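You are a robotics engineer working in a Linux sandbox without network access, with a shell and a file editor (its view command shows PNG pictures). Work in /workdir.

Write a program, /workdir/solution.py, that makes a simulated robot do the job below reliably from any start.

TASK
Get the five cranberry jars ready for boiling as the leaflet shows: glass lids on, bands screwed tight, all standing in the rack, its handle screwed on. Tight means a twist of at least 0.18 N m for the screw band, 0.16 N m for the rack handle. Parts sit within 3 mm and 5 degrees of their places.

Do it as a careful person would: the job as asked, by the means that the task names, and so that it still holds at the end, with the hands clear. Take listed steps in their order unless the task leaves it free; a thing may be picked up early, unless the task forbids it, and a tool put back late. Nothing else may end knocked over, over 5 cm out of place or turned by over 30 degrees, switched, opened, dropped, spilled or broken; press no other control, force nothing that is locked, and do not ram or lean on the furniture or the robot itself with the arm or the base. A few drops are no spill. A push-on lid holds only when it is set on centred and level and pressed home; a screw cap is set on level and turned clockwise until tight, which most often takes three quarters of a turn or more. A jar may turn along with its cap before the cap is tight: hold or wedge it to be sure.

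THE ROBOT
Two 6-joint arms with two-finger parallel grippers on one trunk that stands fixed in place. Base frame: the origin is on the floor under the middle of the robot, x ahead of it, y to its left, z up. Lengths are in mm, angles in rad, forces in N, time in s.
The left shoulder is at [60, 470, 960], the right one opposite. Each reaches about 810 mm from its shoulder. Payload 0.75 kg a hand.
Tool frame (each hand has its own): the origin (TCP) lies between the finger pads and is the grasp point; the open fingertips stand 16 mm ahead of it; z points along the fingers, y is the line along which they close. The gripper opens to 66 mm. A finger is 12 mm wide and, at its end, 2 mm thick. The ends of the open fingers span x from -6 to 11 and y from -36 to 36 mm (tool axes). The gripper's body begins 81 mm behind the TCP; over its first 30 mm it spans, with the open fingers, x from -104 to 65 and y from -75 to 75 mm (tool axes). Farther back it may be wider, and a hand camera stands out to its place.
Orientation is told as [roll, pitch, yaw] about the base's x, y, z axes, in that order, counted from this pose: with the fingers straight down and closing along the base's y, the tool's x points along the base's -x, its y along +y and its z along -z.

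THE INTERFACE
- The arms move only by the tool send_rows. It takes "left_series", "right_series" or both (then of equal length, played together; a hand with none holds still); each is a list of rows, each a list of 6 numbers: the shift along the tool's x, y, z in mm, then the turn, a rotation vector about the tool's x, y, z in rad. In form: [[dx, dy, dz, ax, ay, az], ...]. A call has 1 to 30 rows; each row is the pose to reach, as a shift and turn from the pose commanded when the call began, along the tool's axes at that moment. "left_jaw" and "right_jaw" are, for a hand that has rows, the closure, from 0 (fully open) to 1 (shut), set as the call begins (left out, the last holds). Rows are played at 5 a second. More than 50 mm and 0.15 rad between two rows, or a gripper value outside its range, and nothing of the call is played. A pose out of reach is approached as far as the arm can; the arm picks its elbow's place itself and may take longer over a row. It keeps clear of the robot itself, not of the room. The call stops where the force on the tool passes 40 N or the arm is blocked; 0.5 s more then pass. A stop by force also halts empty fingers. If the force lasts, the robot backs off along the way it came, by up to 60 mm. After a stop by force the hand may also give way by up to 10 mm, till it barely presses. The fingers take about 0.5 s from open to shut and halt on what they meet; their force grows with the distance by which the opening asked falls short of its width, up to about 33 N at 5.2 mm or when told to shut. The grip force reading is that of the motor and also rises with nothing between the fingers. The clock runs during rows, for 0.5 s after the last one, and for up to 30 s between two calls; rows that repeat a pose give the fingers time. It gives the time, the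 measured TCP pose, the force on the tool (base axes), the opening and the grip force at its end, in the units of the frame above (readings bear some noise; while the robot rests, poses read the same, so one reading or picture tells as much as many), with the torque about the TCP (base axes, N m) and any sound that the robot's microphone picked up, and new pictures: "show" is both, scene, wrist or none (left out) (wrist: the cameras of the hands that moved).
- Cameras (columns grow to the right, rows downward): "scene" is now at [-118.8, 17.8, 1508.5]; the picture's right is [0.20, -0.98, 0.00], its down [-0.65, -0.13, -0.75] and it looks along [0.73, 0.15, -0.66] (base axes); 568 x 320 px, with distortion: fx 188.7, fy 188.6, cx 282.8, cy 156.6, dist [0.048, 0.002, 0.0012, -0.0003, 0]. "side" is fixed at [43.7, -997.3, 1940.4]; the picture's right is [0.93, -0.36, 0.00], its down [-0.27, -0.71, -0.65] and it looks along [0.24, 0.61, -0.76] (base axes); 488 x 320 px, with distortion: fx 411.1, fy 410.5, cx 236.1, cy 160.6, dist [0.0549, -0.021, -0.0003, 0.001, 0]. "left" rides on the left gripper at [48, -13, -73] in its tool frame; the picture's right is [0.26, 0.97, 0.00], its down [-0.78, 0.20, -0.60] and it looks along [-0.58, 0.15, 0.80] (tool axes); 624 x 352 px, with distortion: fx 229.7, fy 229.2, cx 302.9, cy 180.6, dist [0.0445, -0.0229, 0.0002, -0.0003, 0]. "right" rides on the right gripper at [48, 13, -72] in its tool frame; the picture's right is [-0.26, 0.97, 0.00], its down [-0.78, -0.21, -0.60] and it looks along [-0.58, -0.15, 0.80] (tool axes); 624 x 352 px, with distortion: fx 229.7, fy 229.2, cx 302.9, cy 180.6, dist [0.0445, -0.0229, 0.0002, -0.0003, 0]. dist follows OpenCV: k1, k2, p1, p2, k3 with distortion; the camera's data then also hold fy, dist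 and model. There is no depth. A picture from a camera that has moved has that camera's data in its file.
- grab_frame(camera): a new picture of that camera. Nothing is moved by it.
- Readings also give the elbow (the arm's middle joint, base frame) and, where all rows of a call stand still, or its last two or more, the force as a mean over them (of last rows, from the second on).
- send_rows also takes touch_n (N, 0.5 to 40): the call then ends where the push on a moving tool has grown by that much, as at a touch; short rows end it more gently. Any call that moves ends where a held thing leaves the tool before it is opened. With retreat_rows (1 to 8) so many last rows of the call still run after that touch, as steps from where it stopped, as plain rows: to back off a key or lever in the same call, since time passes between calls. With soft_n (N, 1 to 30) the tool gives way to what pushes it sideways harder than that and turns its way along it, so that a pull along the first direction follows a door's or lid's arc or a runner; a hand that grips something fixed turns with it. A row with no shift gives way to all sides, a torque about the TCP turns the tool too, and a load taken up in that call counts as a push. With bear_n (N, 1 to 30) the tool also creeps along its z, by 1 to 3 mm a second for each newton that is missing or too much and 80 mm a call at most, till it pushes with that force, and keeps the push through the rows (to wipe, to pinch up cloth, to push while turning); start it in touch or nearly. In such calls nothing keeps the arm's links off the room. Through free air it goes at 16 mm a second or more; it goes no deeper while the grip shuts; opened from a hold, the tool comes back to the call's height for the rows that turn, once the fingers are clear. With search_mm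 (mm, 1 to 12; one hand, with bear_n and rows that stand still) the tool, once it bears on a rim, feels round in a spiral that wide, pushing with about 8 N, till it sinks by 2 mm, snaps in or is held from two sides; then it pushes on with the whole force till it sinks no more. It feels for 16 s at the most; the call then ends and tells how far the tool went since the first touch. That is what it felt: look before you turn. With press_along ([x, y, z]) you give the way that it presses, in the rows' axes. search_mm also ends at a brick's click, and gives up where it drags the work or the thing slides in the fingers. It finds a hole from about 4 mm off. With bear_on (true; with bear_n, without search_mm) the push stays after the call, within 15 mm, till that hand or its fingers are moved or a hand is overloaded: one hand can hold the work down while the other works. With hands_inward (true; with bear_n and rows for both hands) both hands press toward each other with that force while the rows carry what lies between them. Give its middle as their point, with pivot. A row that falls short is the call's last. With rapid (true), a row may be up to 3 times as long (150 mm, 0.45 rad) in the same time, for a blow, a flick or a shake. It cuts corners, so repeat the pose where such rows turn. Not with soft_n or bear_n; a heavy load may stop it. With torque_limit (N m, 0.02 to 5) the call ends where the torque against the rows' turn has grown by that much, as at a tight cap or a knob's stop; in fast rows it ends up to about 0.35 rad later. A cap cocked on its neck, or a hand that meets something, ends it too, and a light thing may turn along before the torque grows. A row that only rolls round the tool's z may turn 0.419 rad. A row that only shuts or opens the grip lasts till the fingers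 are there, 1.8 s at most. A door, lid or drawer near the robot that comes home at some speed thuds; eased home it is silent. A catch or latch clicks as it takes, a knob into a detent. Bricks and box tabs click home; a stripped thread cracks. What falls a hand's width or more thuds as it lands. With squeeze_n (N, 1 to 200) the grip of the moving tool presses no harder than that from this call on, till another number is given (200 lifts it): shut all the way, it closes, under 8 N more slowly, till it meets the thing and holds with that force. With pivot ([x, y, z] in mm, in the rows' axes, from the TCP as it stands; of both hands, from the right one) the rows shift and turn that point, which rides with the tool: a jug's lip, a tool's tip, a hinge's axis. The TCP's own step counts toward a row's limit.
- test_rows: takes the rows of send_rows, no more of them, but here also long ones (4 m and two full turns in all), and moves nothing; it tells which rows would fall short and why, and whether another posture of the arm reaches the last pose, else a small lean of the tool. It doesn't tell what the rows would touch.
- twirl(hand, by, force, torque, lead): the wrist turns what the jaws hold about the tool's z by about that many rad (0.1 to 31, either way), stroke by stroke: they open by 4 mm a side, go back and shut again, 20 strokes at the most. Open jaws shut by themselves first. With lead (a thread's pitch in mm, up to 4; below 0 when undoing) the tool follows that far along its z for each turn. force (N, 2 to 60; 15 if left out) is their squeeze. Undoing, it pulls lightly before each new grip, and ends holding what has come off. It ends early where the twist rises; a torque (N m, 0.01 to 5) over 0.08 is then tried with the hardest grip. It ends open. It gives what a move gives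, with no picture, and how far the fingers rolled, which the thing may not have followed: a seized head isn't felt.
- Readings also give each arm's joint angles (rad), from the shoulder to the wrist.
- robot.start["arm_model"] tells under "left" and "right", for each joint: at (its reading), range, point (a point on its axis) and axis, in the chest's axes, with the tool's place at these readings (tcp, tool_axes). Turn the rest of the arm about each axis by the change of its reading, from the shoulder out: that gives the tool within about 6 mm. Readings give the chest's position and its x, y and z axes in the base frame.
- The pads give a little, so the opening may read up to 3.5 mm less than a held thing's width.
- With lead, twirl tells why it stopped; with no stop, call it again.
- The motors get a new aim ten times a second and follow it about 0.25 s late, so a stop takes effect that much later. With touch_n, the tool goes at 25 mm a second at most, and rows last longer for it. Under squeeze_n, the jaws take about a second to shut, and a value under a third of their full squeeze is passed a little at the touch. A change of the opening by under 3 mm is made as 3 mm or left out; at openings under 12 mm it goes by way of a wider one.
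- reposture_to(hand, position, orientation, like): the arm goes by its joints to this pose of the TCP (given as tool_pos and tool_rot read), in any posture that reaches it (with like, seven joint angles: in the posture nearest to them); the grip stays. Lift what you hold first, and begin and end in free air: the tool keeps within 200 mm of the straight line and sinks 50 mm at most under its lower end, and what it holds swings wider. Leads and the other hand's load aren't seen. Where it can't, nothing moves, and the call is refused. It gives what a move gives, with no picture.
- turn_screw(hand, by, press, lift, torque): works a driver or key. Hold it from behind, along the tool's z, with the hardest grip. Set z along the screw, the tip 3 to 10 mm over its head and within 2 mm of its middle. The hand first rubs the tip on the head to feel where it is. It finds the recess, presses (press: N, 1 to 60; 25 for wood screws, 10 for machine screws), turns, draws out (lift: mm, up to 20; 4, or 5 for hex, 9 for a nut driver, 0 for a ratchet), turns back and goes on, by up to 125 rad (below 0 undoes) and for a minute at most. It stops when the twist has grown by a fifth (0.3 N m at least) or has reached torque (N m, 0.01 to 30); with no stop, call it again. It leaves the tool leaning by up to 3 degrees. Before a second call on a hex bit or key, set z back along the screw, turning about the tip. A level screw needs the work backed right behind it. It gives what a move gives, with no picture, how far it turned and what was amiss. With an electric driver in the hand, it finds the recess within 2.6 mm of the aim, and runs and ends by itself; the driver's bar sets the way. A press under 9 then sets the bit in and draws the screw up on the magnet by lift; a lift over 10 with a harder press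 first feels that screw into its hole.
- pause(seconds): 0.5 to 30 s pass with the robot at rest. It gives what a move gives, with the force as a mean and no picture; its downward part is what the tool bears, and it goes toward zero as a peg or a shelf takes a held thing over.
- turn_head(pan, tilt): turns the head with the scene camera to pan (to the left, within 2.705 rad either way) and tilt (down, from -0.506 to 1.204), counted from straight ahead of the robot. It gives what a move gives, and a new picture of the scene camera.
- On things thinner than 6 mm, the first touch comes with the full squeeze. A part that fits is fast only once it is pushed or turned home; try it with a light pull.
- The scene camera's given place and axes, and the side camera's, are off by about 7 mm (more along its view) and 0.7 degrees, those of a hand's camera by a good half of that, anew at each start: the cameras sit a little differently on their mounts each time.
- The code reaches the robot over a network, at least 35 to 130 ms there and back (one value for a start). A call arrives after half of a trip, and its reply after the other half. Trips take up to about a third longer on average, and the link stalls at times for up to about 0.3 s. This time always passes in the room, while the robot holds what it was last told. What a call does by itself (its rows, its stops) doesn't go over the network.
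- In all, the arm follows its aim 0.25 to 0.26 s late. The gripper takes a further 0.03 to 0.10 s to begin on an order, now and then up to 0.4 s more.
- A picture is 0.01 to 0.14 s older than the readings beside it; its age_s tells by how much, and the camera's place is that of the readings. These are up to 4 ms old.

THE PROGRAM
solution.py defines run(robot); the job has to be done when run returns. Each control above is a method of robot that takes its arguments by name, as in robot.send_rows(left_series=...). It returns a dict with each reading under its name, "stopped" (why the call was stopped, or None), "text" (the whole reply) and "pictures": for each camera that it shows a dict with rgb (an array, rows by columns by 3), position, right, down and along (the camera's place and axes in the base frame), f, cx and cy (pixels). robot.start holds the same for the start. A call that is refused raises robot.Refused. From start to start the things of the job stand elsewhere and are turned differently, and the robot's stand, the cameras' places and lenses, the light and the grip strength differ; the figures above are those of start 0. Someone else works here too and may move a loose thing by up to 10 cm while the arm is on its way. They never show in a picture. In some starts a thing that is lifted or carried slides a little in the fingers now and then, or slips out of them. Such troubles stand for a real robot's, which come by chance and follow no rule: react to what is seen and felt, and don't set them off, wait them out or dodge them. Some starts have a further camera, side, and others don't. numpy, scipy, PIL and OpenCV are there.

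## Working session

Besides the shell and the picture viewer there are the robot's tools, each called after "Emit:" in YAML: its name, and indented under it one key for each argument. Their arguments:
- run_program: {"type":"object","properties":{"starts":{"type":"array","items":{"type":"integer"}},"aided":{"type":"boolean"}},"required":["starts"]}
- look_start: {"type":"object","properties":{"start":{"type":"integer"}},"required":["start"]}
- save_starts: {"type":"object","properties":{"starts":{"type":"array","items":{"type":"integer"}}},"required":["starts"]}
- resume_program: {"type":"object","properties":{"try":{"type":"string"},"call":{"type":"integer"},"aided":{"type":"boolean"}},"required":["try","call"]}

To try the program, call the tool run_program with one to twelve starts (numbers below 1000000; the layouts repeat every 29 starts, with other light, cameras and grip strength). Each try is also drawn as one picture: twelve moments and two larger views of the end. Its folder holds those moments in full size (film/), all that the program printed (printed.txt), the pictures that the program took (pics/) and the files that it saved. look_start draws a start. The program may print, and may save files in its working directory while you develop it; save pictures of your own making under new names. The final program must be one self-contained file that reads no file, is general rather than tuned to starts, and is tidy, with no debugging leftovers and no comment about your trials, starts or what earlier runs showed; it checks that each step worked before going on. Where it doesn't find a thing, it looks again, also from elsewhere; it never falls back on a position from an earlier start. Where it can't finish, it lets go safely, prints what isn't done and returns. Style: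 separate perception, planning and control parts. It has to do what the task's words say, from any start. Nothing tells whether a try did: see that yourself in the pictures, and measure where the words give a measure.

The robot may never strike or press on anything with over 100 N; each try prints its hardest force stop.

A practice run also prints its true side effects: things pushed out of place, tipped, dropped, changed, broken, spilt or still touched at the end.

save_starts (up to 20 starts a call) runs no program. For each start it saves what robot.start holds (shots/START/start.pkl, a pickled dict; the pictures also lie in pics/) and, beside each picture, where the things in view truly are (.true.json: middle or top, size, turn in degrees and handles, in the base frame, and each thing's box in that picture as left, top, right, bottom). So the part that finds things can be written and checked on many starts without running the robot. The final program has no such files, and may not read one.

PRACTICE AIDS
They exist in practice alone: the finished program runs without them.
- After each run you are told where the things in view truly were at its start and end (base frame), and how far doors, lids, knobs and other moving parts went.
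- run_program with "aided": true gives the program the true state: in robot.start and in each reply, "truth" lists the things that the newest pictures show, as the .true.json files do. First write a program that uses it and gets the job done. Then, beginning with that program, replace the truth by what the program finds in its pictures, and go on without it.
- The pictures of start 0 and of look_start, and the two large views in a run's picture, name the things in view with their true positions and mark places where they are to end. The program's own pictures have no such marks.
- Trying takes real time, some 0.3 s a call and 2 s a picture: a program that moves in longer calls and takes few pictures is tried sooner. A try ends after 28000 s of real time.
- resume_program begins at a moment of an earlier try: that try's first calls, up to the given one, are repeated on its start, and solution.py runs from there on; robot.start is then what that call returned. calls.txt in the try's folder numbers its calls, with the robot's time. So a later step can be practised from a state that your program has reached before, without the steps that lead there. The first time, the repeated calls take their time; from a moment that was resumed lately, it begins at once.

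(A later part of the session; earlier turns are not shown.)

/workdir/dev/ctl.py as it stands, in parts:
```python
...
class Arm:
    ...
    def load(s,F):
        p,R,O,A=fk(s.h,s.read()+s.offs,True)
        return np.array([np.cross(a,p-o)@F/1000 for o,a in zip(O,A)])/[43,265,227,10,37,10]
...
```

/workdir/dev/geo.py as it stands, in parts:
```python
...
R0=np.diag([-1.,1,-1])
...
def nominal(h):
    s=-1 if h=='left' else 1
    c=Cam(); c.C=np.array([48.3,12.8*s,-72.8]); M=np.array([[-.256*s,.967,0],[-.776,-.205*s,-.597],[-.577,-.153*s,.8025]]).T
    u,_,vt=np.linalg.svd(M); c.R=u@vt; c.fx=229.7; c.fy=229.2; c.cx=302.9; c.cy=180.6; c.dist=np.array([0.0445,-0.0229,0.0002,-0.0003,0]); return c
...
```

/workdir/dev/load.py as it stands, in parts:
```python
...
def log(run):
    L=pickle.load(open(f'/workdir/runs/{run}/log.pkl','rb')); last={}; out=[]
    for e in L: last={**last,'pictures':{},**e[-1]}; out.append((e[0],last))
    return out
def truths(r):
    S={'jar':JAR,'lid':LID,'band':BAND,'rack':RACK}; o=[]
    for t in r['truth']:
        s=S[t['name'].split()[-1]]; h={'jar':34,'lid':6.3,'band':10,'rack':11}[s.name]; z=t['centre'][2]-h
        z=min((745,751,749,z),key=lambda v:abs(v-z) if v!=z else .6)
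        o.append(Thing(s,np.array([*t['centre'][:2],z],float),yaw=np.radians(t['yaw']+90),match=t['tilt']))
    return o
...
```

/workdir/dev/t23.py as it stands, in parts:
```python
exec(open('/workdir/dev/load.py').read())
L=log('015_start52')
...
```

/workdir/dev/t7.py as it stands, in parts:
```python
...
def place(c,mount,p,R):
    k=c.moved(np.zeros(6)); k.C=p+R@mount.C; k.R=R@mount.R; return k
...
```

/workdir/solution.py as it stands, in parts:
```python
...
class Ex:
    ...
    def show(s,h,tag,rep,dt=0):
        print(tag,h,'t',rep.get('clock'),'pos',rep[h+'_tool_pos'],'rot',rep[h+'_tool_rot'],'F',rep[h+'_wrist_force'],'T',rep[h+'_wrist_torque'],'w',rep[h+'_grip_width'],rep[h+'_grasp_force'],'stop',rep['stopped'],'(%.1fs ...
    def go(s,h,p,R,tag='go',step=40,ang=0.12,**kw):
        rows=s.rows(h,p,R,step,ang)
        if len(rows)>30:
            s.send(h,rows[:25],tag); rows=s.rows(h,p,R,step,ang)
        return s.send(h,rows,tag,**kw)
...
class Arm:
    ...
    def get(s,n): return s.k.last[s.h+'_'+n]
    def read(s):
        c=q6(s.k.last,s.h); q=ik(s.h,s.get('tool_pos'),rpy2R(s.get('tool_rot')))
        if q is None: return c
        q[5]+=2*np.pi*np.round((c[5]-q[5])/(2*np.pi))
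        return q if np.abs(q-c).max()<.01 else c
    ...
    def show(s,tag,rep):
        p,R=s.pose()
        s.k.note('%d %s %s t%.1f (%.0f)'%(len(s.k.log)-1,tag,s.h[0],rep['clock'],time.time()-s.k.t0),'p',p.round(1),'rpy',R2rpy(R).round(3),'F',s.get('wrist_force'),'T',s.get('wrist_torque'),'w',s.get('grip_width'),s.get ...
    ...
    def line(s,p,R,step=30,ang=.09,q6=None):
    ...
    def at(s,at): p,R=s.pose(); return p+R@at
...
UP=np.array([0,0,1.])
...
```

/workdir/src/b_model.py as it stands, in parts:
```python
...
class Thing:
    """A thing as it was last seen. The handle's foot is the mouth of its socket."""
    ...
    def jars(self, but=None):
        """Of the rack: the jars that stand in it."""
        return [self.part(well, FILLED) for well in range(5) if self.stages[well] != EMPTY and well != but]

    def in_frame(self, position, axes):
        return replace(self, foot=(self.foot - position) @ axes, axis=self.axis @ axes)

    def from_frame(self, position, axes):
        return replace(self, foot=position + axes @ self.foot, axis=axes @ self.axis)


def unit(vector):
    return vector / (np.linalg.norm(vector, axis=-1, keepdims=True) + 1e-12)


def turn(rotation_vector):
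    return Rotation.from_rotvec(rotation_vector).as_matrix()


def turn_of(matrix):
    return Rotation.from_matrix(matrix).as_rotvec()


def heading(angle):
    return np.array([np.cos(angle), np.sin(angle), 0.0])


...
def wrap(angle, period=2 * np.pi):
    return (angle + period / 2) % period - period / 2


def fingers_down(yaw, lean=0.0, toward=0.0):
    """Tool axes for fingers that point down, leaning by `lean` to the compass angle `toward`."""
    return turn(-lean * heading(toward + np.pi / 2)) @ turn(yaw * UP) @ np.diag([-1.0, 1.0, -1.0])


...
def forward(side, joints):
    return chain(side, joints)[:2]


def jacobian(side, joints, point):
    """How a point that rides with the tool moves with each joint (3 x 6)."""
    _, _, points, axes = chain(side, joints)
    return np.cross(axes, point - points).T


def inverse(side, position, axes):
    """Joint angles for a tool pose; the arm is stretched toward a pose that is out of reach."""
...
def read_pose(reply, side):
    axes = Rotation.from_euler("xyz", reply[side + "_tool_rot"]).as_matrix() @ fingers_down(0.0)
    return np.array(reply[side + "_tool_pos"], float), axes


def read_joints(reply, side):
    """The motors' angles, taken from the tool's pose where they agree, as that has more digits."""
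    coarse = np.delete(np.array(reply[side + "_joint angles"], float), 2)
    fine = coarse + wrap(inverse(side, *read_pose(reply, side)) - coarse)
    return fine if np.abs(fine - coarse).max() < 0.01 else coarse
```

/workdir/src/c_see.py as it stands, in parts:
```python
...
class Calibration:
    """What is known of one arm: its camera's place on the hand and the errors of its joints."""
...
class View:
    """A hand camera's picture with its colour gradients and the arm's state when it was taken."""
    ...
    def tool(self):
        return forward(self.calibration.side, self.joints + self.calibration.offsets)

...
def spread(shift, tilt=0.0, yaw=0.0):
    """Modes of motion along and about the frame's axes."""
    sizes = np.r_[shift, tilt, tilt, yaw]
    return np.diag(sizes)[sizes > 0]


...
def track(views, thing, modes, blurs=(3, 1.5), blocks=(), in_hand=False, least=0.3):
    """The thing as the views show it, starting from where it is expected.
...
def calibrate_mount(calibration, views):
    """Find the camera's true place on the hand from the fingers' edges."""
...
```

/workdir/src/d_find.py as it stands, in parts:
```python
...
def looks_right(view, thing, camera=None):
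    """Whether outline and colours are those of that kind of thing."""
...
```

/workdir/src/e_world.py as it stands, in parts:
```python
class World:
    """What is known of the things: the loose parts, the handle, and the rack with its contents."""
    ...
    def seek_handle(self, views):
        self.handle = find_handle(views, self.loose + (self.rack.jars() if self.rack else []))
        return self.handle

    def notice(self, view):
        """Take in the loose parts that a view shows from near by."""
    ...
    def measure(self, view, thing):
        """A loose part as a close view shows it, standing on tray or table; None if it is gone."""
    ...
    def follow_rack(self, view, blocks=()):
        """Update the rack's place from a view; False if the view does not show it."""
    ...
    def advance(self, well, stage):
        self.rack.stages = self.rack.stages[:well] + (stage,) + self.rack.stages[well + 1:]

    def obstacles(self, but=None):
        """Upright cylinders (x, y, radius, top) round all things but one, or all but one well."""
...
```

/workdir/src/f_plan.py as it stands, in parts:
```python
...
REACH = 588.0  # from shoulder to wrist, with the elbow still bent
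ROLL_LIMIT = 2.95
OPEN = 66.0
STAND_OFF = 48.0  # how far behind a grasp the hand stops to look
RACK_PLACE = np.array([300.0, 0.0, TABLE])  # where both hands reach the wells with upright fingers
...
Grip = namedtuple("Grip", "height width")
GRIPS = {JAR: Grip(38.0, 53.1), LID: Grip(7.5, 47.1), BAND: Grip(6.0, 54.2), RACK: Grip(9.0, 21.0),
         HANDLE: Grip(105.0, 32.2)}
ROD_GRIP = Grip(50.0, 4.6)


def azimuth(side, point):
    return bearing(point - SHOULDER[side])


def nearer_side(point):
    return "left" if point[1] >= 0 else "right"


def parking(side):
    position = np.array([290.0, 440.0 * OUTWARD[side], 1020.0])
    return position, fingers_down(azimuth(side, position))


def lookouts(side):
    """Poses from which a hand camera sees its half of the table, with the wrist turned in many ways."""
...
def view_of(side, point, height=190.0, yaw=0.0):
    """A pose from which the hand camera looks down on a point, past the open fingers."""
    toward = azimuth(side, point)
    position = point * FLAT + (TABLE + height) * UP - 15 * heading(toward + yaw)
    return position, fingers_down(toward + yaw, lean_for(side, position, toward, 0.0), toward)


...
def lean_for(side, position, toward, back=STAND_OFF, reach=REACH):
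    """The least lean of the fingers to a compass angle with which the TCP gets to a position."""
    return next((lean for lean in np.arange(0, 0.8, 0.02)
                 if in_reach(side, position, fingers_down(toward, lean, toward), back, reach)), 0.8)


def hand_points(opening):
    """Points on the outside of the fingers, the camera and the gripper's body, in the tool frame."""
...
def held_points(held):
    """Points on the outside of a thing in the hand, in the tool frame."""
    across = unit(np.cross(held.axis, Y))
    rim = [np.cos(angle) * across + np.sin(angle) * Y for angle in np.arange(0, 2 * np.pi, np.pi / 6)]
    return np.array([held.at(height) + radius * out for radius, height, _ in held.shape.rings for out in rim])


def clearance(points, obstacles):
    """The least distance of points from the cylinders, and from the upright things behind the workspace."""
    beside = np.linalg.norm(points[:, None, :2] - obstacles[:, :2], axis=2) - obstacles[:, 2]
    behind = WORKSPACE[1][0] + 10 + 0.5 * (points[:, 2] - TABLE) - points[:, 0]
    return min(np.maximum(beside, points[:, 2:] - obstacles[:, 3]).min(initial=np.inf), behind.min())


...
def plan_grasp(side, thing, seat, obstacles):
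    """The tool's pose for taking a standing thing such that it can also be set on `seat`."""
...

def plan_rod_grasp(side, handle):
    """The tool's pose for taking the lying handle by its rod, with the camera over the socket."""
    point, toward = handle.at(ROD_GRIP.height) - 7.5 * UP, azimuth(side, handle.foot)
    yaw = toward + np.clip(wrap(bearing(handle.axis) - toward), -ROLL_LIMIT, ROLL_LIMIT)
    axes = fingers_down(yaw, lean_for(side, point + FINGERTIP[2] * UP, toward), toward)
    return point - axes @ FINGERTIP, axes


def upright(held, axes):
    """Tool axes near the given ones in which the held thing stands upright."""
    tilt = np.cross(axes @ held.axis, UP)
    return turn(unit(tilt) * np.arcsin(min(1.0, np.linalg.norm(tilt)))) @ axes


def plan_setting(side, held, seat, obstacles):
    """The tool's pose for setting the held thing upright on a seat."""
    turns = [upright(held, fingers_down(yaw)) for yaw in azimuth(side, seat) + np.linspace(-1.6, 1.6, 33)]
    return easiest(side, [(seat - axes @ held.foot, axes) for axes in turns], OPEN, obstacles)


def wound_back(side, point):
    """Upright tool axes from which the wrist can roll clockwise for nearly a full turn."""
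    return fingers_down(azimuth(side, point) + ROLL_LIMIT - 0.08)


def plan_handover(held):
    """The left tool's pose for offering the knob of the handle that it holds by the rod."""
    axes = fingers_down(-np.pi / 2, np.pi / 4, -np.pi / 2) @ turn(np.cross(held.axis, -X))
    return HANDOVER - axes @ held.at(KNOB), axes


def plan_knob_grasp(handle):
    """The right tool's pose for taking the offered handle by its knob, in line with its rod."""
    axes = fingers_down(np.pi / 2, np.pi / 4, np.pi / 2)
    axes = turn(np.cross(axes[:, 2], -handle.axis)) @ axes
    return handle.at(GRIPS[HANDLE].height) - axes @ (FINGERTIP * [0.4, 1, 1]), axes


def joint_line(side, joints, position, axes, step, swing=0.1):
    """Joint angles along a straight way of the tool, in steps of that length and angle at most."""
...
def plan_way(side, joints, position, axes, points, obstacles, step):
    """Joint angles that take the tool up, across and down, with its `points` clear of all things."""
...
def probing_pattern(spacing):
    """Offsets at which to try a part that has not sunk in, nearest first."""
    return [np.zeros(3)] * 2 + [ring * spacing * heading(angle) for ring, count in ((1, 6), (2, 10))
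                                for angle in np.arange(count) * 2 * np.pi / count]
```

```bash
cd /workdir; cat >> src/e_world.py <<'E'

    def measure_part(self, view, well, stage, modes, blocks=()):
        """The uppermost part that a well holds at a stage, as a view shows it; None if it does not."""
        fit = track([view], self.rack.part(well, stage), modes, (2,), self.rack.jars(but=well) + list(blocks), least=0.4)
        return fit if looks_right(view, fit) else None


def measure_held(views, held):
    """A thing in the hand as the views show it. The pads keep it in their middle, but it may slide and pivot."""
    modes = np.diag([2.5, 0.5, 2.0, 0.012, 0.04, 0.0])[:5]
    fit = track(views, held, modes, in_hand=True, least=0.25)
    return fit if fit is not None and fit.match > 0.3 else held
E
cat > src/g_arm.py <<'E'


# ======================================================================================
# Control: one arm
# ======================================================================================

STIFFNESS = np.array([43.0, 265.0, 227.0, 10.0, 37.0, 10.0])  # of the joints, N m per rad
ROLL = np.eye(6)[5]
TIGHTENING = 0.25  # N m beyond the wrist's friction; the job asks for 0.18 at most


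class Setback(Exception):
    """A step did not work, but may when it is begun anew."""


class Impasse(Exception):
    """The job cannot be finished."""


def sag(joints):
    """How far each joint rests from its command under the arm's weight."""
    return np.array([0.0, 0.0105 + 0.024 * np.sin(joints[1]), 0.008, 0.0, 0.001, 0.0])


def friction(joints):
    """How far friction holds each joint back behind a moving command."""
    return np.array([0.004, 0.55 * sag(joints)[1], 0.008, 0.0025, 0.002, 0.0065])


class Arm:
    """Moves one arm by its true joint angles, making up for their errors, sag and friction."""

    def __init__(self, robot, state, side):
        self.robot, self.state, self.side = robot, state, side
        self.calibration = Calibration(side, robot.start)
        self.clockwise = -OUTWARD[side]  # the sign of the last joint's clockwise roll
        self.lag = sag(self.readings)  # readings less commands
        self.held, self.held_width = None, 0.0  # what the hand carries, in the tool frame

    @property
    def readings(self):
        return read_joints(self.state, self.side)

    @property
    def joints(self):
        return self.readings + self.calibration.offsets

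    @property
    def pose(self):
        return forward(self.side, self.joints)

    @property
    def width(self):
        return self.state[self.side + "_grip_width"]

    def point(self, local):
        position, axes = self.pose
        return position + axes @ local

    def send(self, commands, opening=None, **options):
        """Play joint commands as rows of the tool. Tells why the call was stopped, if it was."""
        position, axes = forward(self.side, self.readings - self.lag)
        poses = [forward(self.side, command) for command in commands]
        options[self.side + "_series"] = [np.r_[(p - position) @ axes, turn_of(axes.T @ r)].round(6).tolist() for p, r in poses]
        if opening is not None:
            options[self.side + "_jaw"] = 1 - opening / OPEN
        self.state.update(self.robot.send_rows(**options))
        stopped = self.state["stopped"]
        self.lag = 0.3 * sag(self.readings) if stopped else self.readings - commands[-1]
        if self.held is not None and self.width < 0.6 * self.held_width:
            name, self.held = self.held.shape.name, None
            raise Setback(f"the {name} slipped out of the fingers")
        return stopped

    def follow(self, path, haste=0.8, **options):
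        """Take the joints through a path; commands lead each joint by its friction, at the rate `haste`."""
        while len(path) > 28:
            stopped, path = self.follow(path[:24], haste, opening=options.get("opening")), path[24:]
            if stopped:
                return stopped
        start = aim = self.readings
        slack, way, commands = self.lag - sag(start), np.zeros(6), []
        for goal in np.array(path) - self.calibration.offsets:
            moving = np.abs(goal - aim) > 0.0012
            way, aim = np.where(moving, np.sign(goal - aim), way), np.where(moving, goal, aim)
            slack = slack + moving * haste * (-way * friction(goal) - slack)
            commands.append(aim - sag(goal) - slack)
        stopped = self.send(commands, **options)
        if not stopped:
            end = self.readings
            slack = np.clip(self.lag - sag(end), -friction(end), friction(end))
            self.lag = sag(end) + np.where((np.abs(end - start) > 0.002) & (way != 0), -way * friction(end), slack)
        return stopped

    def move(self, position, axes, step=12.0, swing=0.1, **options):
        return self.follow(joint_line(self.side, self.joints, position, axes, step, swing), **options)

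    def shift(self, way, step=12.0):
        position, axes = self.pose
        return self.move(position + way, axes, step)

    def view_after(self, path, **options):
        """Follow a path, and take a picture with the hand's camera at its end."""
        if self.follow(path + path[-1:], show="wrist", **options):
            raise Setback("the arm was stopped on its way")
        return View(self.calibration, self.state)

    def steer(self, local, target, free):
        """Joint angles that put a point of the hand on a target by moving only the `free` joints."""
        joints = self.joints
        for _ in range(3):
            position, axes = forward(self.side, joints)
            point = position + axes @ local
            joints[free] += np.linalg.solve(jacobian(self.side, joints, point)[:len(free), free], (target - point)[:len(free)])
        return joints

    def trim(self, local, target, tolerance, tries=3):
        """Bring a point of the hand over a target with the wrist alone, which has little friction."""
        for _ in range(tries):
            if gap(self.point(local), target) > tolerance:
                self.follow([self.steer(local, target, [3, 4])] * 2, haste=0.5)

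    def sink(self, local, target, step=4.0, **options):
        """Lower a point of the hand to a target without reversing a heavy joint. Gives the height left."""
        start = self.point(local)
        count = int(np.linalg.norm(target - start) / step) + 1
        path = [self.steer(local, point, [1, 3, 4]) for point in np.linspace(start, target, count + 1)[1:]]
        self.follow(path + path[-1:], **options)
        return self.point(local)[2] - target[2]

    def nudge(self, change, rows, **options):
        """Change the joints' commands by that much, wherever the joints then get to."""
        return self.send(self.readings - self.lag + np.linspace(0 * change, change, rows + 1)[1:], **options)

    def grip(self, opening):
        if opening > 0:
            self.held = None
        self.nudge(np.zeros(6), 2 if opening > 0 else 3, opening=opening)

    def press(self, force):
        """Push down with about that many newtons more."""
        torques = jacobian(self.side, self.joints, self.pose[0]).T @ (-force * UP) / 1000
        self.nudge(torques / STIFFNESS, 3)

    def relax(self):
        """Take all load off the joints, so that the hand stays where it is when it lets go."""
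        self.nudge(self.lag - sag(self.readings), 2)

    def roll(self, angle, step, **options):
        """Roll the hand clockwise about its axis. Tells whether the torque stopped it."""
        stopped = self.nudge(self.clockwise * angle * ROLL, int(abs(angle) / step) + 1, **options)
        return bool(stopped) and "torque" in stopped

    def roll_left(self):
        return ROLL_LIMIT - self.clockwise * self.readings[5]

    def wind_back(self):
        for share in (0.5, 1.0):
            self.roll(share * (self.roll_left() - 2 * ROLL_LIMIT + 0.05), 0.4)

    def stroke(self, force):
        """Press and turn clockwise as far as the wrist goes. Gives the angle, and whether it ended tight.

        A stop in the quick turn counts only if a slow turn from a relaxed wrist meets the full torque.
        """
        start, tight = self.roll_left(), False
        self.press(force)
        while self.roll_left() > 0.7 and not tight:
            stiff = self.roll(min(self.roll_left() - 0.5, 2.75), 0.26, torque_limit=0.8 * TIGHTENING)
            if stiff or self.state["stopped"] or self.state[self.side + "_wrist_torque"][2] > 0.3:
                self.relax()
                self.press(force)
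                tight = self.roll(min(self.roll_left(), 0.6), 0.05, torque_limit=TIGHTENING)
        self.relax()
        return start - self.roll_left(), tight
E
cat > src/h_job.py <<'E'


# ======================================================================================
# Control: the job
# ======================================================================================

# How far a part sinks once it is in line with its seat, and the step of the search for that line.
Fit = namedtuple("Fit", "depth spacing")
FITS = {JAR: Fit(17.0, 2.5), LID: Fit(4.8, 2.0), BAND: Fit(10.0, 1.8), HANDLE: Fit(8.5, 2.0)}
STUD_TOP = 22.0
ON_AXIS = FINGERTIP * [0.25, 1, 1]  # where the fingers hold what the wrist is to turn


class Job:
    """The leaflet's steps. Each is checked, and begun anew if it did not work."""

    def __init__(self, robot):
        state = dict(robot.start)
        self.arms = {side: Arm(robot, state, side) for side in SIDES}
        self.world = World()
        self.handle_tight = False

    def work(self):
        self.attempt(self.survey)
        self.attempt(self.draw_rack)
        for stage in (FILLED, COVERED, BANDED):
            while min(self.world.rack.stages) < stage:
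                self.attempt(self.bring_part, stage)
        for well in sorted(range(5), key=lambda well: -self.world.rack.part(well).foot[1]):
            self.attempt(self.tighten_band, well)
        self.attempt(self.fit_handle)

    def attempt(self, step, *arguments):
        reason = None
        for _ in range(7):
            try:
                if reason is not None:
                    self.free_hands()
                return step(*arguments)
            except Setback as setback:
                reason = setback
                print("Once more, as", reason)
        raise Impasse(reason)

    def unfinished(self):
        stages = self.world.rack.stages if self.world.rack else (EMPTY,) * 5
        tasks = {FILLED: "jars to stand in the rack", COVERED: "lids to put on", BANDED: "bands to put on",
                 TIGHT: "bands to screw tight"}
        counts = {task: sum(reached < stage for reached in stages) for stage, task in tasks.items()}
        counts["handle to screw on"] = int(not self.handle_tight)
        return [f"{count} {task}" for task, count in counts.items() if count]

    # Moving about

    def way(self, arm, position, axes):
        points = hand_points(OPEN if arm.held is None else arm.width)
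        if arm.held is not None:
            points = np.vstack([points, held_points(arm.held)])
        step = 34.0 if arm.held is None else 28.0
        return plan_way(arm.side, arm.joints, position, axes, points, self.world.obstacles(), step)

    def park(self, arm):
        position, axes = parking(arm.side)
        if np.linalg.norm(arm.pose[0] - position) > 40:
            arm.follow(self.way(arm, position, axes))

    def take_arm(self, side):
        """That arm, once the other one is out of its way."""
        self.park(self.arms["left" if side == "right" else "right"])
        return self.arms[side]

    def look(self, arm, position, axes):
        return arm.view_after(self.way(arm, position, axes), opening=OPEN if arm.held is None else None)

    def views_around(self, first_side):
        """Pictures of the whole table, one after the other."""
        for side in sorted(SIDES, key=lambda side: side != first_side):
            arm = self.take_arm(side)
            near = [view_of(side, np.array([250.0, y * OUTWARD[side], 0.0]), 230.0) for y in (330, 100)]
            for pose in lookouts(side) + near:
                yield self.look(arm, *pose)

    # Taking and letting go

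    def take(self, arm, position, axes, grip, opening=OPEN):
        """Lower the open fingers round a thing and close them."""
        tips, start = position + axes @ FINGERTIP, arm.pose
        arm.move(position + 4 * UP, axes, step=10.0, opening=opening)
        if arm.point(FINGERTIP)[2] - tips[2] < 9:
            arm.trim(FINGERTIP, tips, 1.5, tries=2)
            for _ in range(2):
                if arm.point(FINGERTIP)[2] - tips[2] > 1.0:
                    arm.sink(FINGERTIP, tips)
        if arm.point(FINGERTIP)[2] - tips[2] < 4:
            arm.grip(0.0)
            if abs(arm.width - grip.width) < 3.5:
                return
            arm.grip(opening)
        arm.move(*start)
        raise Setback("the fingers did not get round the thing")

    def pick_up(self, arm, thing, position, axes, grip, opening=OPEN):
        self.take(arm, position, axes, grip, opening)
        held = thing.in_frame(*arm.pose)
        held.foot[1], held.axis = 0.0, unit(held.axis * [1, 0, 1])
        arm.held, arm.held_width = held, arm.width

    def let_go(self, arm, opening=OPEN):
        """Open the fingers, draw them back and look at what they held."""
        position, axes = arm.pose
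        arm.grip(opening)
        return arm.view_after(joint_line(arm.side, arm.joints, position - STAND_OFF * axes[:, 2], axes, 12.0))

    def set_aside(self, arm):
        """Stand what the hand holds on a free spot of the table."""
        held = arm.held
        spot = free_spot(arm.side, self.world.obstacles())
        axes = fingers_down(azimuth(arm.side, spot))
        if abs(held.axis[2]) > 0.5:
            axes = upright(held, axes)
        points = held_points(held)
        lowest = points[(points @ axes.T)[:, 2].argmin()]
        arm.follow(self.way(arm, spot + 30 * UP - axes @ lowest, axes))
        arm.move(spot - 2 * UP - axes @ lowest, axes, step=6.0)
        self.world.notice(self.let_go(arm))

    def free_hands(self):
        """After a setback: set down what is held, and look at the table under the hands."""
        for arm in self.arms.values():
            if arm.held is not None:
                self.set_aside(arm)
            elif arm.width < OPEN - 10 and self.world.rack is not None:
                self.world.notice(self.look(arm, *view_of(arm.side, arm.pose[0])))

    # The rack

    def survey(self):
        views = []
        for side in reversed(SIDES):
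            arm, replies = self.take_arm(side), []
            for pose in lookouts(side):
                self.look(arm, *pose)
                replies.append(dict(arm.state))
            calibrate_mount(arm.calibration, [View(arm.calibration, reply) for reply in replies])
            views += [View(arm.calibration, reply) for reply in replies]
        self.world = World()
        self.world.survey(views)
        if self.world.rack is None:
            raise Setback("the rack was not seen")

    def keep_track_of_rack(self, arm, view, blocks=()):
        """Update the rack's place; if the view does not show it, look from above and from around."""
        if self.world.follow_rack(view, blocks):
            return
        for offset in (0 * X, 80 * X, 80 * Y, -80 * Y):
            position, axes = view_of(arm.side, self.world.rack.foot + offset, 260.0)
            if self.world.follow_rack(self.look(arm, position, axes)):
                return
        raise Setback("the rack is not where it was")

    def draw_rack(self):
        """Draw the rack by the collar of its stud out from between the trays, to where both hands reach it."""
        world = self.world
        arm = self.take_arm(nearer_side(world.rack.foot))

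        def grasp(centre):
            point, toward = centre * FLAT + (TABLE + GRIPS[RACK].height) * UP, azimuth(arm.side, centre)
            axes = fingers_down(toward, lean_for(arm.side, point + FINGERTIP[2] * UP, toward), toward)
            return point - axes @ FINGERTIP, axes

        for _ in range(3):
            expected = world.rack.foot
            position, axes = grasp(expected)
            self.keep_track_of_rack(arm, self.look(arm, position - 70 * axes[:, 2], axes))
            if gap(world.rack.foot, expected) < 10:
                break
        self.take(arm, *grasp(world.rack.foot), GRIPS[RACK], opening=46.0)
        for centre in (np.array([RACK_PLACE[0], world.rack.foot[1], TABLE]), RACK_PLACE):
            arm.move(*grasp(centre), step=14.0, swing=0.04)
        world.rack.foot = arm.point(FINGERTIP) * FLAT + TABLE * UP
        arm.grip(46.0)
        self.keep_track_of_rack(arm, self.look(arm, *view_of(arm.side, world.rack.foot, 170.0)))
        if gap(world.rack.foot, RACK_PLACE) > 20:
            raise Setback("the rack did not follow the hand")

    # Jars, lids and bands

    def next_part(self, shape):
        """The loose part of that shape that is nearest to the rack."""
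        def known():
            return [thing for thing in self.world.loose if thing.shape is shape]

        views = self.views_around("left" if shape is JAR else "right")
        while not known():
            view = next(views, None)
            if view is None:
                raise Setback(f"no loose {shape.name} was found")
            self.world.notice(view)
        return min(known(), key=lambda thing: gap(thing.foot, self.world.rack.foot))

    def bring_part(self, stage):
        world = self.world
        thing = self.next_part(STAGES[stage][0])
        arm = self.take_arm(nearer_side(thing.foot))
        well = choose_well(world.rack, stage, thing, arm.side)
        self.fetch(arm, thing, world.rack.part(well, stage).foot)
        self.insert(arm, lambda: self.aim_at_well(arm, well, stage))
        view = self.let_go(arm)
        world.advance(well, stage)
        world.follow_rack(view)
        part = world.measure_part(view, well, stage, spread([2.5, 2.5, 2.5], 0.05))
        if not sits_right(part, world.rack.part(well)):
            world.advance(well, stage - 1)
            world.loose += [part] if part is not None else []
            raise Setback(f"the {thing.shape.name} does not sit right")

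    def fetch(self, arm, thing, seat):
        """Look at a loose part from close by, and take it if it is still there."""
        world, grasp = self.world, None
        for _ in range(4):
            before, grasp = grasp, plan_grasp(arm.side, thing, seat, world.obstacles(but=thing))
            if grasp is None:
                raise Impasse(f"a {thing.shape.name} is out of reach")
            position, axes = grasp
            if before is not None and gap(position, before[0]) < 10 and np.abs(axes - before[1]).max() < 0.25:
                break
            view = self.look(arm, position - STAND_OFF * axes[:, 2], axes)
            seen = world.measure(view, thing)
            if seen is None:
                world.loose.remove(thing)
                world.notice(view)
                world.notice(self.look(arm, *view_of(arm.side, thing.foot)))
                raise Setback(f"the {thing.shape.name} is not where it was")
            thing.foot = seen.foot
            world.notice(view)
        self.pick_up(arm, thing, *grasp, GRIPS[thing.shape])
        world.loose.remove(thing)

    def aim_at_well(self, arm, well, stage):
        """Look at the held part and at what it is to sit on. Gives its seat."""
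        world = self.world
        viewpoint = np.array([0.0, 0.0, 45.0] if stage == FILLED else [12.0, -55.0 * OUTWARD[arm.side], 50.0])
        for _ in range(4):
            expected = world.rack.part(well, stage).foot
            setting = plan_setting(arm.side, arm.held, expected, world.obstacles(but=well))
            if setting is None:
                raise Setback("the well is out of reach with this grasp")
            position, axes = setting
            view = self.look(arm, position - axes @ viewpoint, axes)
            arm.held = measure_held([view], arm.held)
            blocks = [arm.held.from_frame(*view.tool)]
            self.keep_track_of_rack(arm, view, blocks)
            seat = world.rack.part(well, stage).foot
            if gap(seat, expected) < 10:
                base = world.measure_part(view, well, stage - 1, spread([1.5, 1.5, 0]), blocks) if stage > FILLED else None
                return seat if base is None else base.foot * FLAT + seat[2] * UP
        raise Setback("the rack does not keep its place")

    def insert(self, arm, aim):
        """Lower the held part onto the seat that `aim` finds, trying round it until the part sinks in."""
        depth, spacing = FITS[arm.held.shape]
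        seat = None
        for count, offset in enumerate(probing_pattern(spacing)):
            if count < 2 or count % 4 == 0:
                seat = aim()
            foot, axes, target = arm.held.foot, upright(arm.held, arm.pose[1]), seat + offset
            above = [target + (depth + height) * UP - axes @ foot for height in (15, 6)]
            path = joint_line(arm.side, arm.joints, above[0], axes, 14.0)
            arm.follow(path + joint_line(arm.side, path[-1], above[1], axes, 5.0))
            arm.trim(foot, target, 0.6, tries=4)
            arm.sink(foot, target + max(depth - 8, -3) * UP, step=3.0)
            if arm.point(foot)[2] - seat[2] < depth - min(depth / 2, 3.5):
                if arm.point(foot)[2] - seat[2] > 0.5:
                    arm.sink(foot, target - 2.5 * UP)
                if arm.point(foot)[2] - seat[2] < 4:
                    return seat
            arm.shift((seat[2] + depth + 15 - arm.point(foot)[2]) * UP, step=7.0)
        raise Setback(f"the {arm.held.shape.name} does not sink in")

    # Screwing

    def screw_tight(self, arm, centre, force, least, most, turned=0.0):
        """Turn what the fingers hold, stroke by stroke, until it is tight; let go of it."""
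        width = arm.width
        while True:
            if arm.roll_left() < 1.0:
                arm.grip(min(OPEN, width + 24))
                arm.wind_back()
                arm.trim(ON_AXIS, centre, 1.0, tries=2)
                arm.grip(0.0)
            angle, tight = arm.stroke(force)
            turned += angle
            if tight or turned > most:
                view = self.let_go(arm)
                if not tight:
                    raise Setback("the thread does not come tight")
                return view

    def tighten_band(self, well):
        world = self.world
        arm = self.take_arm(nearer_side(world.rack.part(well).foot))
        for _ in range(4):
            expected = world.rack.part(well).foot
            axes = wound_back(arm.side, expected)
            view = self.look(arm, expected + (GRIPS[BAND].height + STAND_OFF) * UP - axes @ FINGERTIP, axes)
            self.keep_track_of_rack(arm, view)
            band = world.measure_part(view, well, BANDED, spread([2.0, 2.0, 2.0], 0.02))
            if band is not None and gap(band.foot, expected) < 10:
                break
        else:
            raise Setback("the band is not seen on its jar")
        centre = band.foot * FLAT + (world.rack.part(well).foot[2] + GRIPS[BAND].height + 1) * UP
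        self.take(arm, centre - axes @ ON_AXIS, axes, GRIPS[BAND])
        view = self.screw_tight(arm, centre, 26.0, 4.0, 16.0)
        world.advance(well, TIGHT)
        world.follow_rack(view)
        if not sits_right(world.measure_part(view, well, TIGHT, spread([2.5, 2.5, 2.5], 0.05)), world.rack.part(well)):
            world.advance(well, BANDED)
            raise Setback("the band is not screwed down")

    # The handle

    def locate_handle(self):
        world = self.world
        if world.handle is not None:
            middle = world.handle.at(ROD_GRIP.height)
            arm = self.take_arm(nearer_side(middle))
            height = world.handle.at(KNOB)[2] - TABLE + 130
            world.seek_handle([self.look(arm, *view_of(arm.side, middle, height, yaw)) for yaw in (-0.7, 0.7)])
        views, seen = self.views_around("left"), []
        while world.handle is None:
            seen = seen[-2:] + [next(views, None)]
            if seen[-1] is None:
                raise Setback("the handle was not found")
            world.seek_handle(seen)
        return world.handle

    def fetch_handle(self):
        """Take the handle by its knob: directly if it stands, else by way of the other hand. Gives the arm."""
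        handle = self.locate_handle()
        standing = handle.axis[2] > 0.7
        arm = self.take_arm(nearer_side(handle.foot) if standing else "left")
        plan = plan_standing_grasp if standing else plan_rod_grasp
        position, axes = plan(arm.side, handle)
        view = self.look(arm, position - STAND_OFF * axes[:, 2], axes)
        handle = track([view], handle, spread([3.0, 3.0, 1.2], 0.012, 0.0 if standing else 0.04))
        if handle is None or handle.match < 0.28:
            raise Setback("the handle is not where it was")
        self.pick_up(arm, handle, *plan(arm.side, handle), *((GRIPS[HANDLE], OPEN) if standing else (ROD_GRIP, 32.0)))
        self.world.handle = None
        arm.shift((30.0 if standing else 90.0) * UP, step=10.0)
        return arm if standing else self.hand_over(arm, self.arms["right"])

    def hand_over(self, giver, taker):
        giver.follow(self.way(giver, *plan_handover(giver.held)))
        handle = giver.held.from_frame(*giver.pose)
        position, axes = plan_knob_grasp(handle)
        taker.follow(self.way(taker, position - 120 * axes[:, 2], axes), opening=OPEN)
        view = taker.view_after(joint_line(taker.side, taker.joints, position - 45 * axes[:, 2], axes, 16.0))
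        seen = track([view], handle, spread([3.0, 3.0, 3.0], 0.02, 0.02))
        handle = seen if seen is not None and seen.match > 0.25 else handle
        position, axes = plan_knob_grasp(handle)
        taker.move(position, axes, step=8.0)
        taker.grip(0.0)
        if abs(taker.width - GRIPS[HANDLE].width) > 3.5:
            taker.grip(OPEN)
            taker.shift(-100 * axes[:, 2])
            self.park(taker)
            raise Setback("the knob was missed")
        held = handle.in_frame(*taker.pose)
        held.foot[1], held.axis = 0.0, unit(held.axis * [1, 0, 1])
        giver.grip(40.0)
        taker.held, taker.held_width = held, taker.width
        giver.shift(-70 * giver.pose[1][:, 2], step=15.0)
        self.park(giver)
        return taker

    def aim_at_stud(self, arm):
        """Look at the held handle over the bare table and over the rack. Gives the seat of its socket."""
        world, views = self.world, []
        for offset in (150 * OUTWARD[arm.side] * Y - 20 * X, 0 * X):
            spot = world.rack.foot * FLAT + offset + (TABLE + 100) * UP
            axes = upright(arm.held, wound_back(arm.side, spot))
            views.append(self.look(arm, spot - axes @ arm.held.foot, axes))
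        arm.held = measure_held(views, arm.held)
        self.keep_track_of_rack(arm, views[-1], [arm.held.from_frame(*views[-1].tool)])
        return world.rack.at(STUD_TOP - FITS[HANDLE].depth)

    def fit_handle(self):
        arm = self.fetch_handle()
        for _ in range(3):
            seat = self.insert(arm, lambda: self.aim_at_stud(arm))
            turned, tight = arm.stroke(8.0)
            height = arm.pose[0][2]
            arm.press(-10.0)
            caught = arm.pose[0][2] - height < 3.5
            arm.relax()
            if caught:
                self.screw_tight(arm, seat, 8.0, 10.0, 32.0, turned)
                self.handle_tight = True
                return
        raise Setback("the handle's thread does not catch")

    def leave(self):
        """Set down what is still held, and take the hands clear."""
        for arm in sorted(self.arms.values(), key=lambda arm: abs(arm.pose[0][1])):
            try:
                if arm.held is not None:
                    self.set_aside(arm)
                arm.grip(OPEN)
                self.park(arm)
            except (Setback, arm.robot.Refused) as reason:
                print(f"The {arm.side} hand could not be taken clear: {reason}")


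def run(robot):
    job = Job(robot)
    try:
        job.work()
    except (Impasse, robot.Refused) as reason:
        print("Stopping, as", reason)
    job.leave()
    left = job.unfinished()
    print("Not done: " + ", ".join(left) if left else "Done: five closed jars stand in the rack, and its handle is on.")
E
python3 - <<'E'
s=open('/workdir/src/f_plan.py').read()
s=s.replace('''def plan_rod_grasp(''','''def plan_standing_grasp(side, handle):
    """The tool's pose for taking the standing handle by its knob, as upright as can be."""
    point, toward = handle.at(GRIPS[HANDLE].height), azimuth(side, handle.foot)
    axes = fingers_down(toward, lean_for(side, point + FINGERTIP[2] * UP, toward, 20.0, REACH + 8), toward)
    return point - axes @ ON_AXIS, axes


def plan_rod_grasp(''')
s=s.replace("axes @ (FINGERTIP * [0.4, 1, 1]), axes","axes @ ON_AXIS, axes")
s=s.replace('''ROD_GRIP = Grip(50.0, 4.6)
''','''ROD_GRIP = Grip(50.0, 4.6)
ON_AXIS = FINGERTIP * [0.25, 1, 1]  # where the fingers hold what the wrist is to turn
''')
s=s.replace('''def upright(held''','''def choose_well(rack, stage, thing, side):
    """Jars fill the far wells first, so that none is carried over another; other parts go to the arm's side."""
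    wells = [well for well in range(5) if rack.stages[well] == stage - 1]
    if stage == FILLED:
        return max(wells, key=lambda well: gap(rack.part(well).foot, thing.foot))
    return min(wells, key=lambda well: min(gap(rack.part(well).foot, thing.foot) - 1000 * (gap(rack.part(well).foot, thing.foot) < 30),
                                           gap(rack.part(well).foot, SHOULDER[side])))


def free_spot(side, obstacles):
    """A place on the bare table, on that arm's side, that is far from all things."""
    spots = [np.array([x, y * OUTWARD[side], TABLE]) for x in (270.0, 320.0) for y in np.arange(180.0, 341.0, 40.0)]
    return max(spots, key=lambda spot: min(80.0, clearance(spot[None], obstacles)))


def upright(held''')
open('/workdir/src/f_plan.py','w').write(s)
s=open('/workdir/src/h_job.py').read()
s=s.replace('''ON_AXIS = FINGERTIP * [0.25, 1, 1]  # where the fingers hold what the wrist is to turn
''','')
open('/workdir/src/h_job.py','w').write(s)
s=open('/workdir/src/e_world.py').read()
s+='''

def sits_right(part, nominal):
    """Whether a part that was seen stands level in its place."""
    return (part is not None and gap(part.foot, nominal.foot) < 4.5 and abs(part.foot[2] - nominal.foot[2]) < 3.5
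            and part.axis @ nominal.axis > np.cos(0.07))
'''
open('/workdir/src/e_world.py','w').write(s)
E
cat > dev/debug.py <<'E'


# ---------------------------------------------------------------- practice logging only
import pickle as _pk, sys as _sys, time as _tm, traceback as _tb
np.set_printoptions(suppress=True, precision=1, linewidth=250)
_LOG, _F, _T0 = [], [None], _tm.time()
def _note(*a): print(*a, file=_F[0], flush=True)
def _fmt(t):
    if not isinstance(t, Thing): return str(t)
    return '%s %s ax(%.3f %.3f) m%.2f' % (t.shape.name, t.foot.round(1), t.axis[0], t.axis[1], t.match) + (' yaw%.1f' % np.degrees(t.yaw) if t.shape is RACK else '')
def _stack():
    f, n = _sys._getframe(2), []
    while f is not None and f.f_code.co_name != 'run':
        if f.f_code.co_name not in ('send', 'follow', 'attempt', 'work', '<lambda>', 'nudge', 'view_after', 'wrapped', '<listcomp>', 'logged'): n.append(f.f_code.co_name)
        f = f.f_back
    return '.'.join(n[::-1])
class _Spy:
    def __init__(s, r): s.r, s.start, s.Refused = r, r.start, r.Refused; _LOG.append(('start', {}, r.start))
    def send_rows(s, **kw):
        tag = _stack()
        try: rep = s.r.send_rows(**kw)
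        except s.Refused as e: _note('REFUSED', tag, e); raise
        _LOG.append((tag, kw, rep)); return rep
def _wrap(owner, name, show):
    fn = getattr(owner, name) if owner is not None else globals()[name]
    def wrapped(*a, **k):
        r = fn(*a, **k); show(r, *a, **k); return r
    setattr(owner, name, wrapped) if owner is not None else globals().__setitem__(name, wrapped)
_send = Arm.send
def logged(s, commands, opening=None, **o):
    n = len(_LOG)
    try: return _send(s, commands, opening, **o)
    finally:
        if len(_LOG) > n:
            p, R = s.pose; st = s.state; h = s.side
            _note('%d %s t%.0f(%.0f) %s n%d' % (len(_LOG) - 1, h[0], st['clock'], _tm.time() - _T0, _LOG[-1][0], len(commands)), 'tip', p + R @ FINGERTIP, 'z(%.3f %.3f) q6 %.2f' % (R[0, 2], R[1, 2], s.readings[5]),
                  'F', np.array(st[h + '_wrist_force']).round(), 'Tz', st[h + '_wrist_torque'][2], 'w', s.width, 'PIC' if o.get('show') else '', 'STOP ' + st['stopped'] if st['stopped'] else '')
Arm.send = logged
def _truth(t, view=None):
    tr = _LOG[-1][2].get('truth')
    if not tr or t is None or t.shape is HANDLE: return ''
    c = [x for x in tr if x['name'].endswith(t.shape.name)]
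    if not c: return ''
    x = min(c, key=lambda x: gap(x['centre'], t.foot)); return '| true %s tilt %s' % (x['centre'], x['tilt'])
_wrap(World, 'survey', lambda r, w, v: _note('  SURVEY', [(s, (c.offsets * 1000).round()) for s, c in {x.calibration.side: x.calibration for x in v}.items()], *['\n    ' + _fmt(t) for t in w.loose + [w.rack, w.handle]]))
_wrap(World, 'measure', lambda r, w, v, t: _note('    measure', _fmt(r), _truth(r)))
_wrap(World, 'follow_rack', lambda r, w, *a: _note('    rack', r, _fmt(w.rack), _truth(w.rack)))
_wrap(World, 'measure_part', lambda r, w, v, well, stage, *a: _note('    part', well, _fmt(r), 'rel', None if r is None else r.foot - w.rack.part(well, stage).foot, _truth(r)))
_wrap(World, 'seek_handle', lambda r, *a: _note('    handle', _fmt(r)))
_wrap(None, 'measure_held', lambda r, v, h: _note('    held', _fmt(h), '->', _fmt(r), _truth(r.from_frame(*v[-1].tool)), 'est', r.from_frame(*v[-1].tool).at(r.shape.height / 2)))
_wrap(None, 'calibrate_mount', lambda r, c, v: _note('    mount', c.side, c.mount.position, round(r, 2)))
_wrap(Arm, 'trim', lambda r, s, l, t, *a, **k: _note('    trim off', s.point(l) - t))
_wrap(Arm, 'sink', lambda r, s, l, t, *a, **k: _note('    sink off', s.point(l) - t))
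_wrap(Arm, 'stroke', lambda r, *a: _note('    stroke', r))
_run, _print = run, print
def print(*a, **k):
    _print(*a, **k)
    if 'file' not in k: _print('!!', *a, file=_F[0], flush=True)
def run(robot):
    _F[0] = open(getattr(robot, 'trace', 'trace.txt'), 'w')
    try: _run(_Spy(robot))
    except Exception: _note(_tb.format_exc()); raise
    finally:
        if not hasattr(robot, 'trace'): _pk.dump(_LOG, open('log.pkl', 'wb'))
E
cat > dev/build.sh <<'E'
#!/bin/sh
# dev/build.sh        -> final solution.py ;  dev/build.sh d [extra.py] -> with practice logging
cd /workdir
if [ "$1" = d ]; then cat src/*.py dev/debug.py $2 > solution.py; else cat src/*.py > solution.py; fi
python3 -c "import ast;ast.parse(open('solution.py').read())" && wc -l solution.py
E
chmod +x dev/build.sh; dev/build.sh d
```

```text
1621 solution.py
```

```bash
cd /workdir; cat > dev/fake.py <<'E'
"""kinematic smoke test: ideal robot, perception stubbed by truth of shots/N"""
import sys; exec(open('/workdir/dev/load.py').read()); exec(open('/workdir/dev/debug.py').read())
class Fake:
    class Refused(Exception): pass
    trace='/tmp/fake_trace.txt'
    def __init__(s,n,handle):
        s.start=pickle.load(open(f'/workdir/shots/{n}/start.pkl','rb')); T={}
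        for f in glob.glob(f'/workdir/shots/{n}/**/*.true.json',recursive=True):
            j=json.load(open(f)); j=j if isinstance(j,list) else [v for v in j.values() if isinstance(v,list)][0]
            for t in truths({'truth':[x for x in j if x['name'].split()[-1] in('jar','lid','band','rack')]}): T[(t.shape.name,)+tuple(t.foot[:2].round())]=t
        s.things=list(T.values()); s.handle=handle; s.q={h:read_joints(s.start,h) for h in SIDES}; s.c={h:s.q[h]-sag(s.q[h]) for h in SIDES}; s.w={h:66. for h in SIDES}; s.t=0; s.roll=0; s.worst=[]; s.pics=0
    def send_rows(s,**k):
        h='left' if 'left_series' in k else 'right'; rows=np.array(k[h+'_series']); assert 1<=len(rows)<=30,len(rows); p0,R0=forward(h,s.c[h]); prev=np.zeros(6); stop=None
        f=sys._getframe(); L={}
        while f: L.setdefault(f.f_code.co_name,f.f_locals); f=f.f_back
        if h+'_jaw' in k:
            j=k[h+'_jaw']; assert 0<=j<=1
            s.w[h]=66*(1-j) if j<1 else L['take']['grip'].width if 'take' in L else 32.2 if 'hand_over' in L else L['screw_tight']['width']
        for r in rows:
            d=turn_of(turn(prev[3:]).T@turn(r[3:])); pure=np.abs(d[:2]).max()<1e-4 and np.abs(r[:3]-prev[:3]).max()<1e-2
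            if np.linalg.norm(r[:3]-prev[:3])>50 or np.linalg.norm(r[3:]-prev[3:])>(.419 if pure else .15): raise s.Refused('row limit %s %s'%(r-prev,d))
            prev=r; c=inverse(h,p0+R0@r[:3],R0@turn(r[3:])); c[5]=s.c[h][5]+wrap(c[5]-s.c[h][5]); dq=abs(c[5]-s.c[h][5]); s.c[h]=c; s.t+=.2
            assert np.linalg.norm(forward(h,c)[0]-p0-R0@r[:3])<.5,'reach'; assert abs(c[5])<3.04 and c[4]<2.19 and -1.8<c[1]<1.2 and c[2]<3.1,c
            x=c+sag(s.q[h]); b=friction(s.q[h]); q=np.clip(s.q[h],x-b,x+b)
            if 'stroke' in L or 'press' in L or 'relax' in L: q[:5]=s.q[h][:5]
            s.q[h]=q
            if 'torque_limit' in k:
                s.roll+=dq
                if s.roll>(8 if s.w[h]>40 else 19): stop='the torque grew'; s.c[h]=s.q[h].copy(); break
        if 'let_go' in L: s.roll=0
        s.t+=.7; o={'clock':s.t,'stopped':stop,'pictures':s.start['pictures']}; s.pics+='show' in k
        for h in SIDES:
            p,R=forward(h,s.q[h]); o.update({h+'_tool_pos':p,h+'_tool_rot':Rotation.from_matrix(R@fingers_down(0)).as_euler('xyz'),h+'_joint angles':np.insert(s.q[h],2,0),h+'_grip_width':s.w[h],h+'_wrist_force':[0,0,0],h+'_wrist_torque':[0,0,0]})
        return o
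def track(views,t,*a,**k): return replace(t,match=.9)
def looks_right(v,t): return t is not None
def detect(*a): return []
def calibrate_mount(*a): return 1
def find_handle(*a): return F.handle
def sv(w,views): w.loose=[t for t in F.things if t.shape is not RACK]; w.rack=[t for t in F.things if t.shape is RACK][0]; w.handle=F.handle
World.survey=sv
_e=easiest
def easiest(side,poses,opening,ob):
    r=_e(side,poses,opening,ob)
    if r is not None: F.worst.append((round(clearance(r[0]+hand_points(opening)@r[1].T,ob)),round(float(np.arccos(min(1,-r[1][2,2]))),2)))
    return r
for n in map(int,sys.argv[1:]):
    a=n*1.3; ax=unit(heading(a)+.07*UP); H=Thing(HANDLE,np.array([625,480,751.])) if n%5==2 else Thing(HANDLE,np.array([640,520,764.])-62*ax,ax)
    F=Fake(n,H); print(n,''.join(sorted(t.shape.name[0] for t in F.things)),end=' ',file=sys.stdout); t=time.time()
    try: run(F)
    except Exception as e: _tb.print_exc(limit=-4)
    _print('   sim %.0f s, calls %d, pics %d, cpu %.1f'%(F.t,len(_LOG),F.pics,time.time()-t),'min clr',min(F.worst or [0]),'max lean',max([w[1] for w in F.worst] or [0])); _LOG.clear()
E
python3 dev/fake.py 0 1 2 3
```

```text
0 bbbbbjjjjjlllllr Done: five closed jars stand in the rack, and its handle is on.
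   sim 688 s, calls 335, pics 74, cpu 4.4 min clr (12, 0.0) max lean 0.5
1 bbbbbjjjjjlllllr Done: five closed jars stand in the rack, and its handle is on.
   sim 692 s, calls 335, pics 74, cpu 4.2 min clr (12, 0.08) max lean 0.5
2 bbbbbjjjjjlllllr Done: five closed jars stand in the rack, and its handle is on.
   sim 669 s, calls 329, pics 73, cpu 4.0 min clr (12, 0.0) max lean 0.36
3 bbbbbjjjjjlllllr Done: five closed jars stand in the rack, and its handle is on.
   sim 697 s, calls 337, pics 74, cpu 4.2 min clr (12, 0.0) max lean 0.54
```

```bash
cd /workdir; python3 dev/fake.py $(seq 4 28) 2>&1 | grep -v Done | cut -c1-150
```

```text
   sim 689 s, calls 334, pics 74, cpu 4.1 min clr (12, 0.08) max lean 0.5
   sim 688 s, calls 335, pics 74, cpu 4.0 min clr (12, 0.0) max lean 0.5
   sim 701 s, calls 339, pics 74, cpu 4.1 min clr (12, 0.0) max lean 0.5
   sim 669 s, calls 329, pics 73, cpu 3.8 min clr (12, 0.0) max lean 0.36
   sim 695 s, calls 336, pics 74, cpu 3.9 min clr (12, 0.04) max lean 0.56
   sim 688 s, calls 334, pics 74, cpu 3.9 min clr (12, 0.0) max lean 0.48
   sim 689 s, calls 336, pics 74, cpu 3.8 min clr (12, 0.0) max lean 0.36
   sim 708 s, calls 340, pics 74, cpu 3.9 min clr (12, 0.0) max lean 0.36
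   sim 668 s, calls 327, pics 73, cpu 3.9 min clr (10, 0.0) max lean 0.7
   sim 693 s, calls 335, pics 74, cpu 3.9 min clr (12, 0.0) max lean 0.58
   sim 697 s, calls 336, pics 74, cpu 4.1 min clr (12, 0.0) max lean 0.26
   sim 697 s, calls 337, pics 74, cpu 4.0 min clr (12, 0.0) max lean 0.38
   sim 697 s, calls 336, pics 74, cpu 4.2 min clr (12, 0.0) max lean 0.48
   sim 667 s, calls 327, pics 73, cpu 4.0 min clr (10, 0.0) max lean 0.5
   sim 688 s, calls 333, pics 74, cpu 3.9 min clr (13, 0.0) max lean 0.56
   sim 685 s, calls 334, pics 74, cpu 3.7 min clr (12, 0.0) max lean 0.5
   sim 686 s, calls 334, pics 74, cpu 3.8 min clr (12, 0.0) max lean 0.6
   sim 703 s, calls 338, pics 74, cpu 3.9 min clr (12, 0.0) max lean 0.5
   sim 678 s, calls 331, pics 73, cpu 3.8 min clr (11, 0.06) max lean 0.26
23 bbbbbjjjjjlllllr Stopping, as row limit [  0.1 -29.2   3.    0.    0.    0.2] [0.  0.  0.2]
Not done: 1 lids to put on, 5 bands to put on, 5 bands to screw tight, 1 handle to screw on
   sim 254 s, calls 112, pics 39, cpu 2.2 min clr (12, 0.08) max lean 0.6
   sim 689 s, calls 335, pics 74, cpu 3.9 min clr (12, 0.0) max lean 0.5
   sim 692 s, calls 335, pics 74, cpu 3.8 min clr (12, 0.0) max lean 0.5
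   sim 700 s, calls 339, pics 74, cpu 3.6 min clr (12, 0.02) max lean 0.36
   sim 665 s, calls 327, pics 73, cpu 3.6 min clr (13, 0.0) max lean 0.62
   sim 697 s, calls 337, pics 74, cpu 4.0 min clr (12, 0.0) max lean 0.5
```

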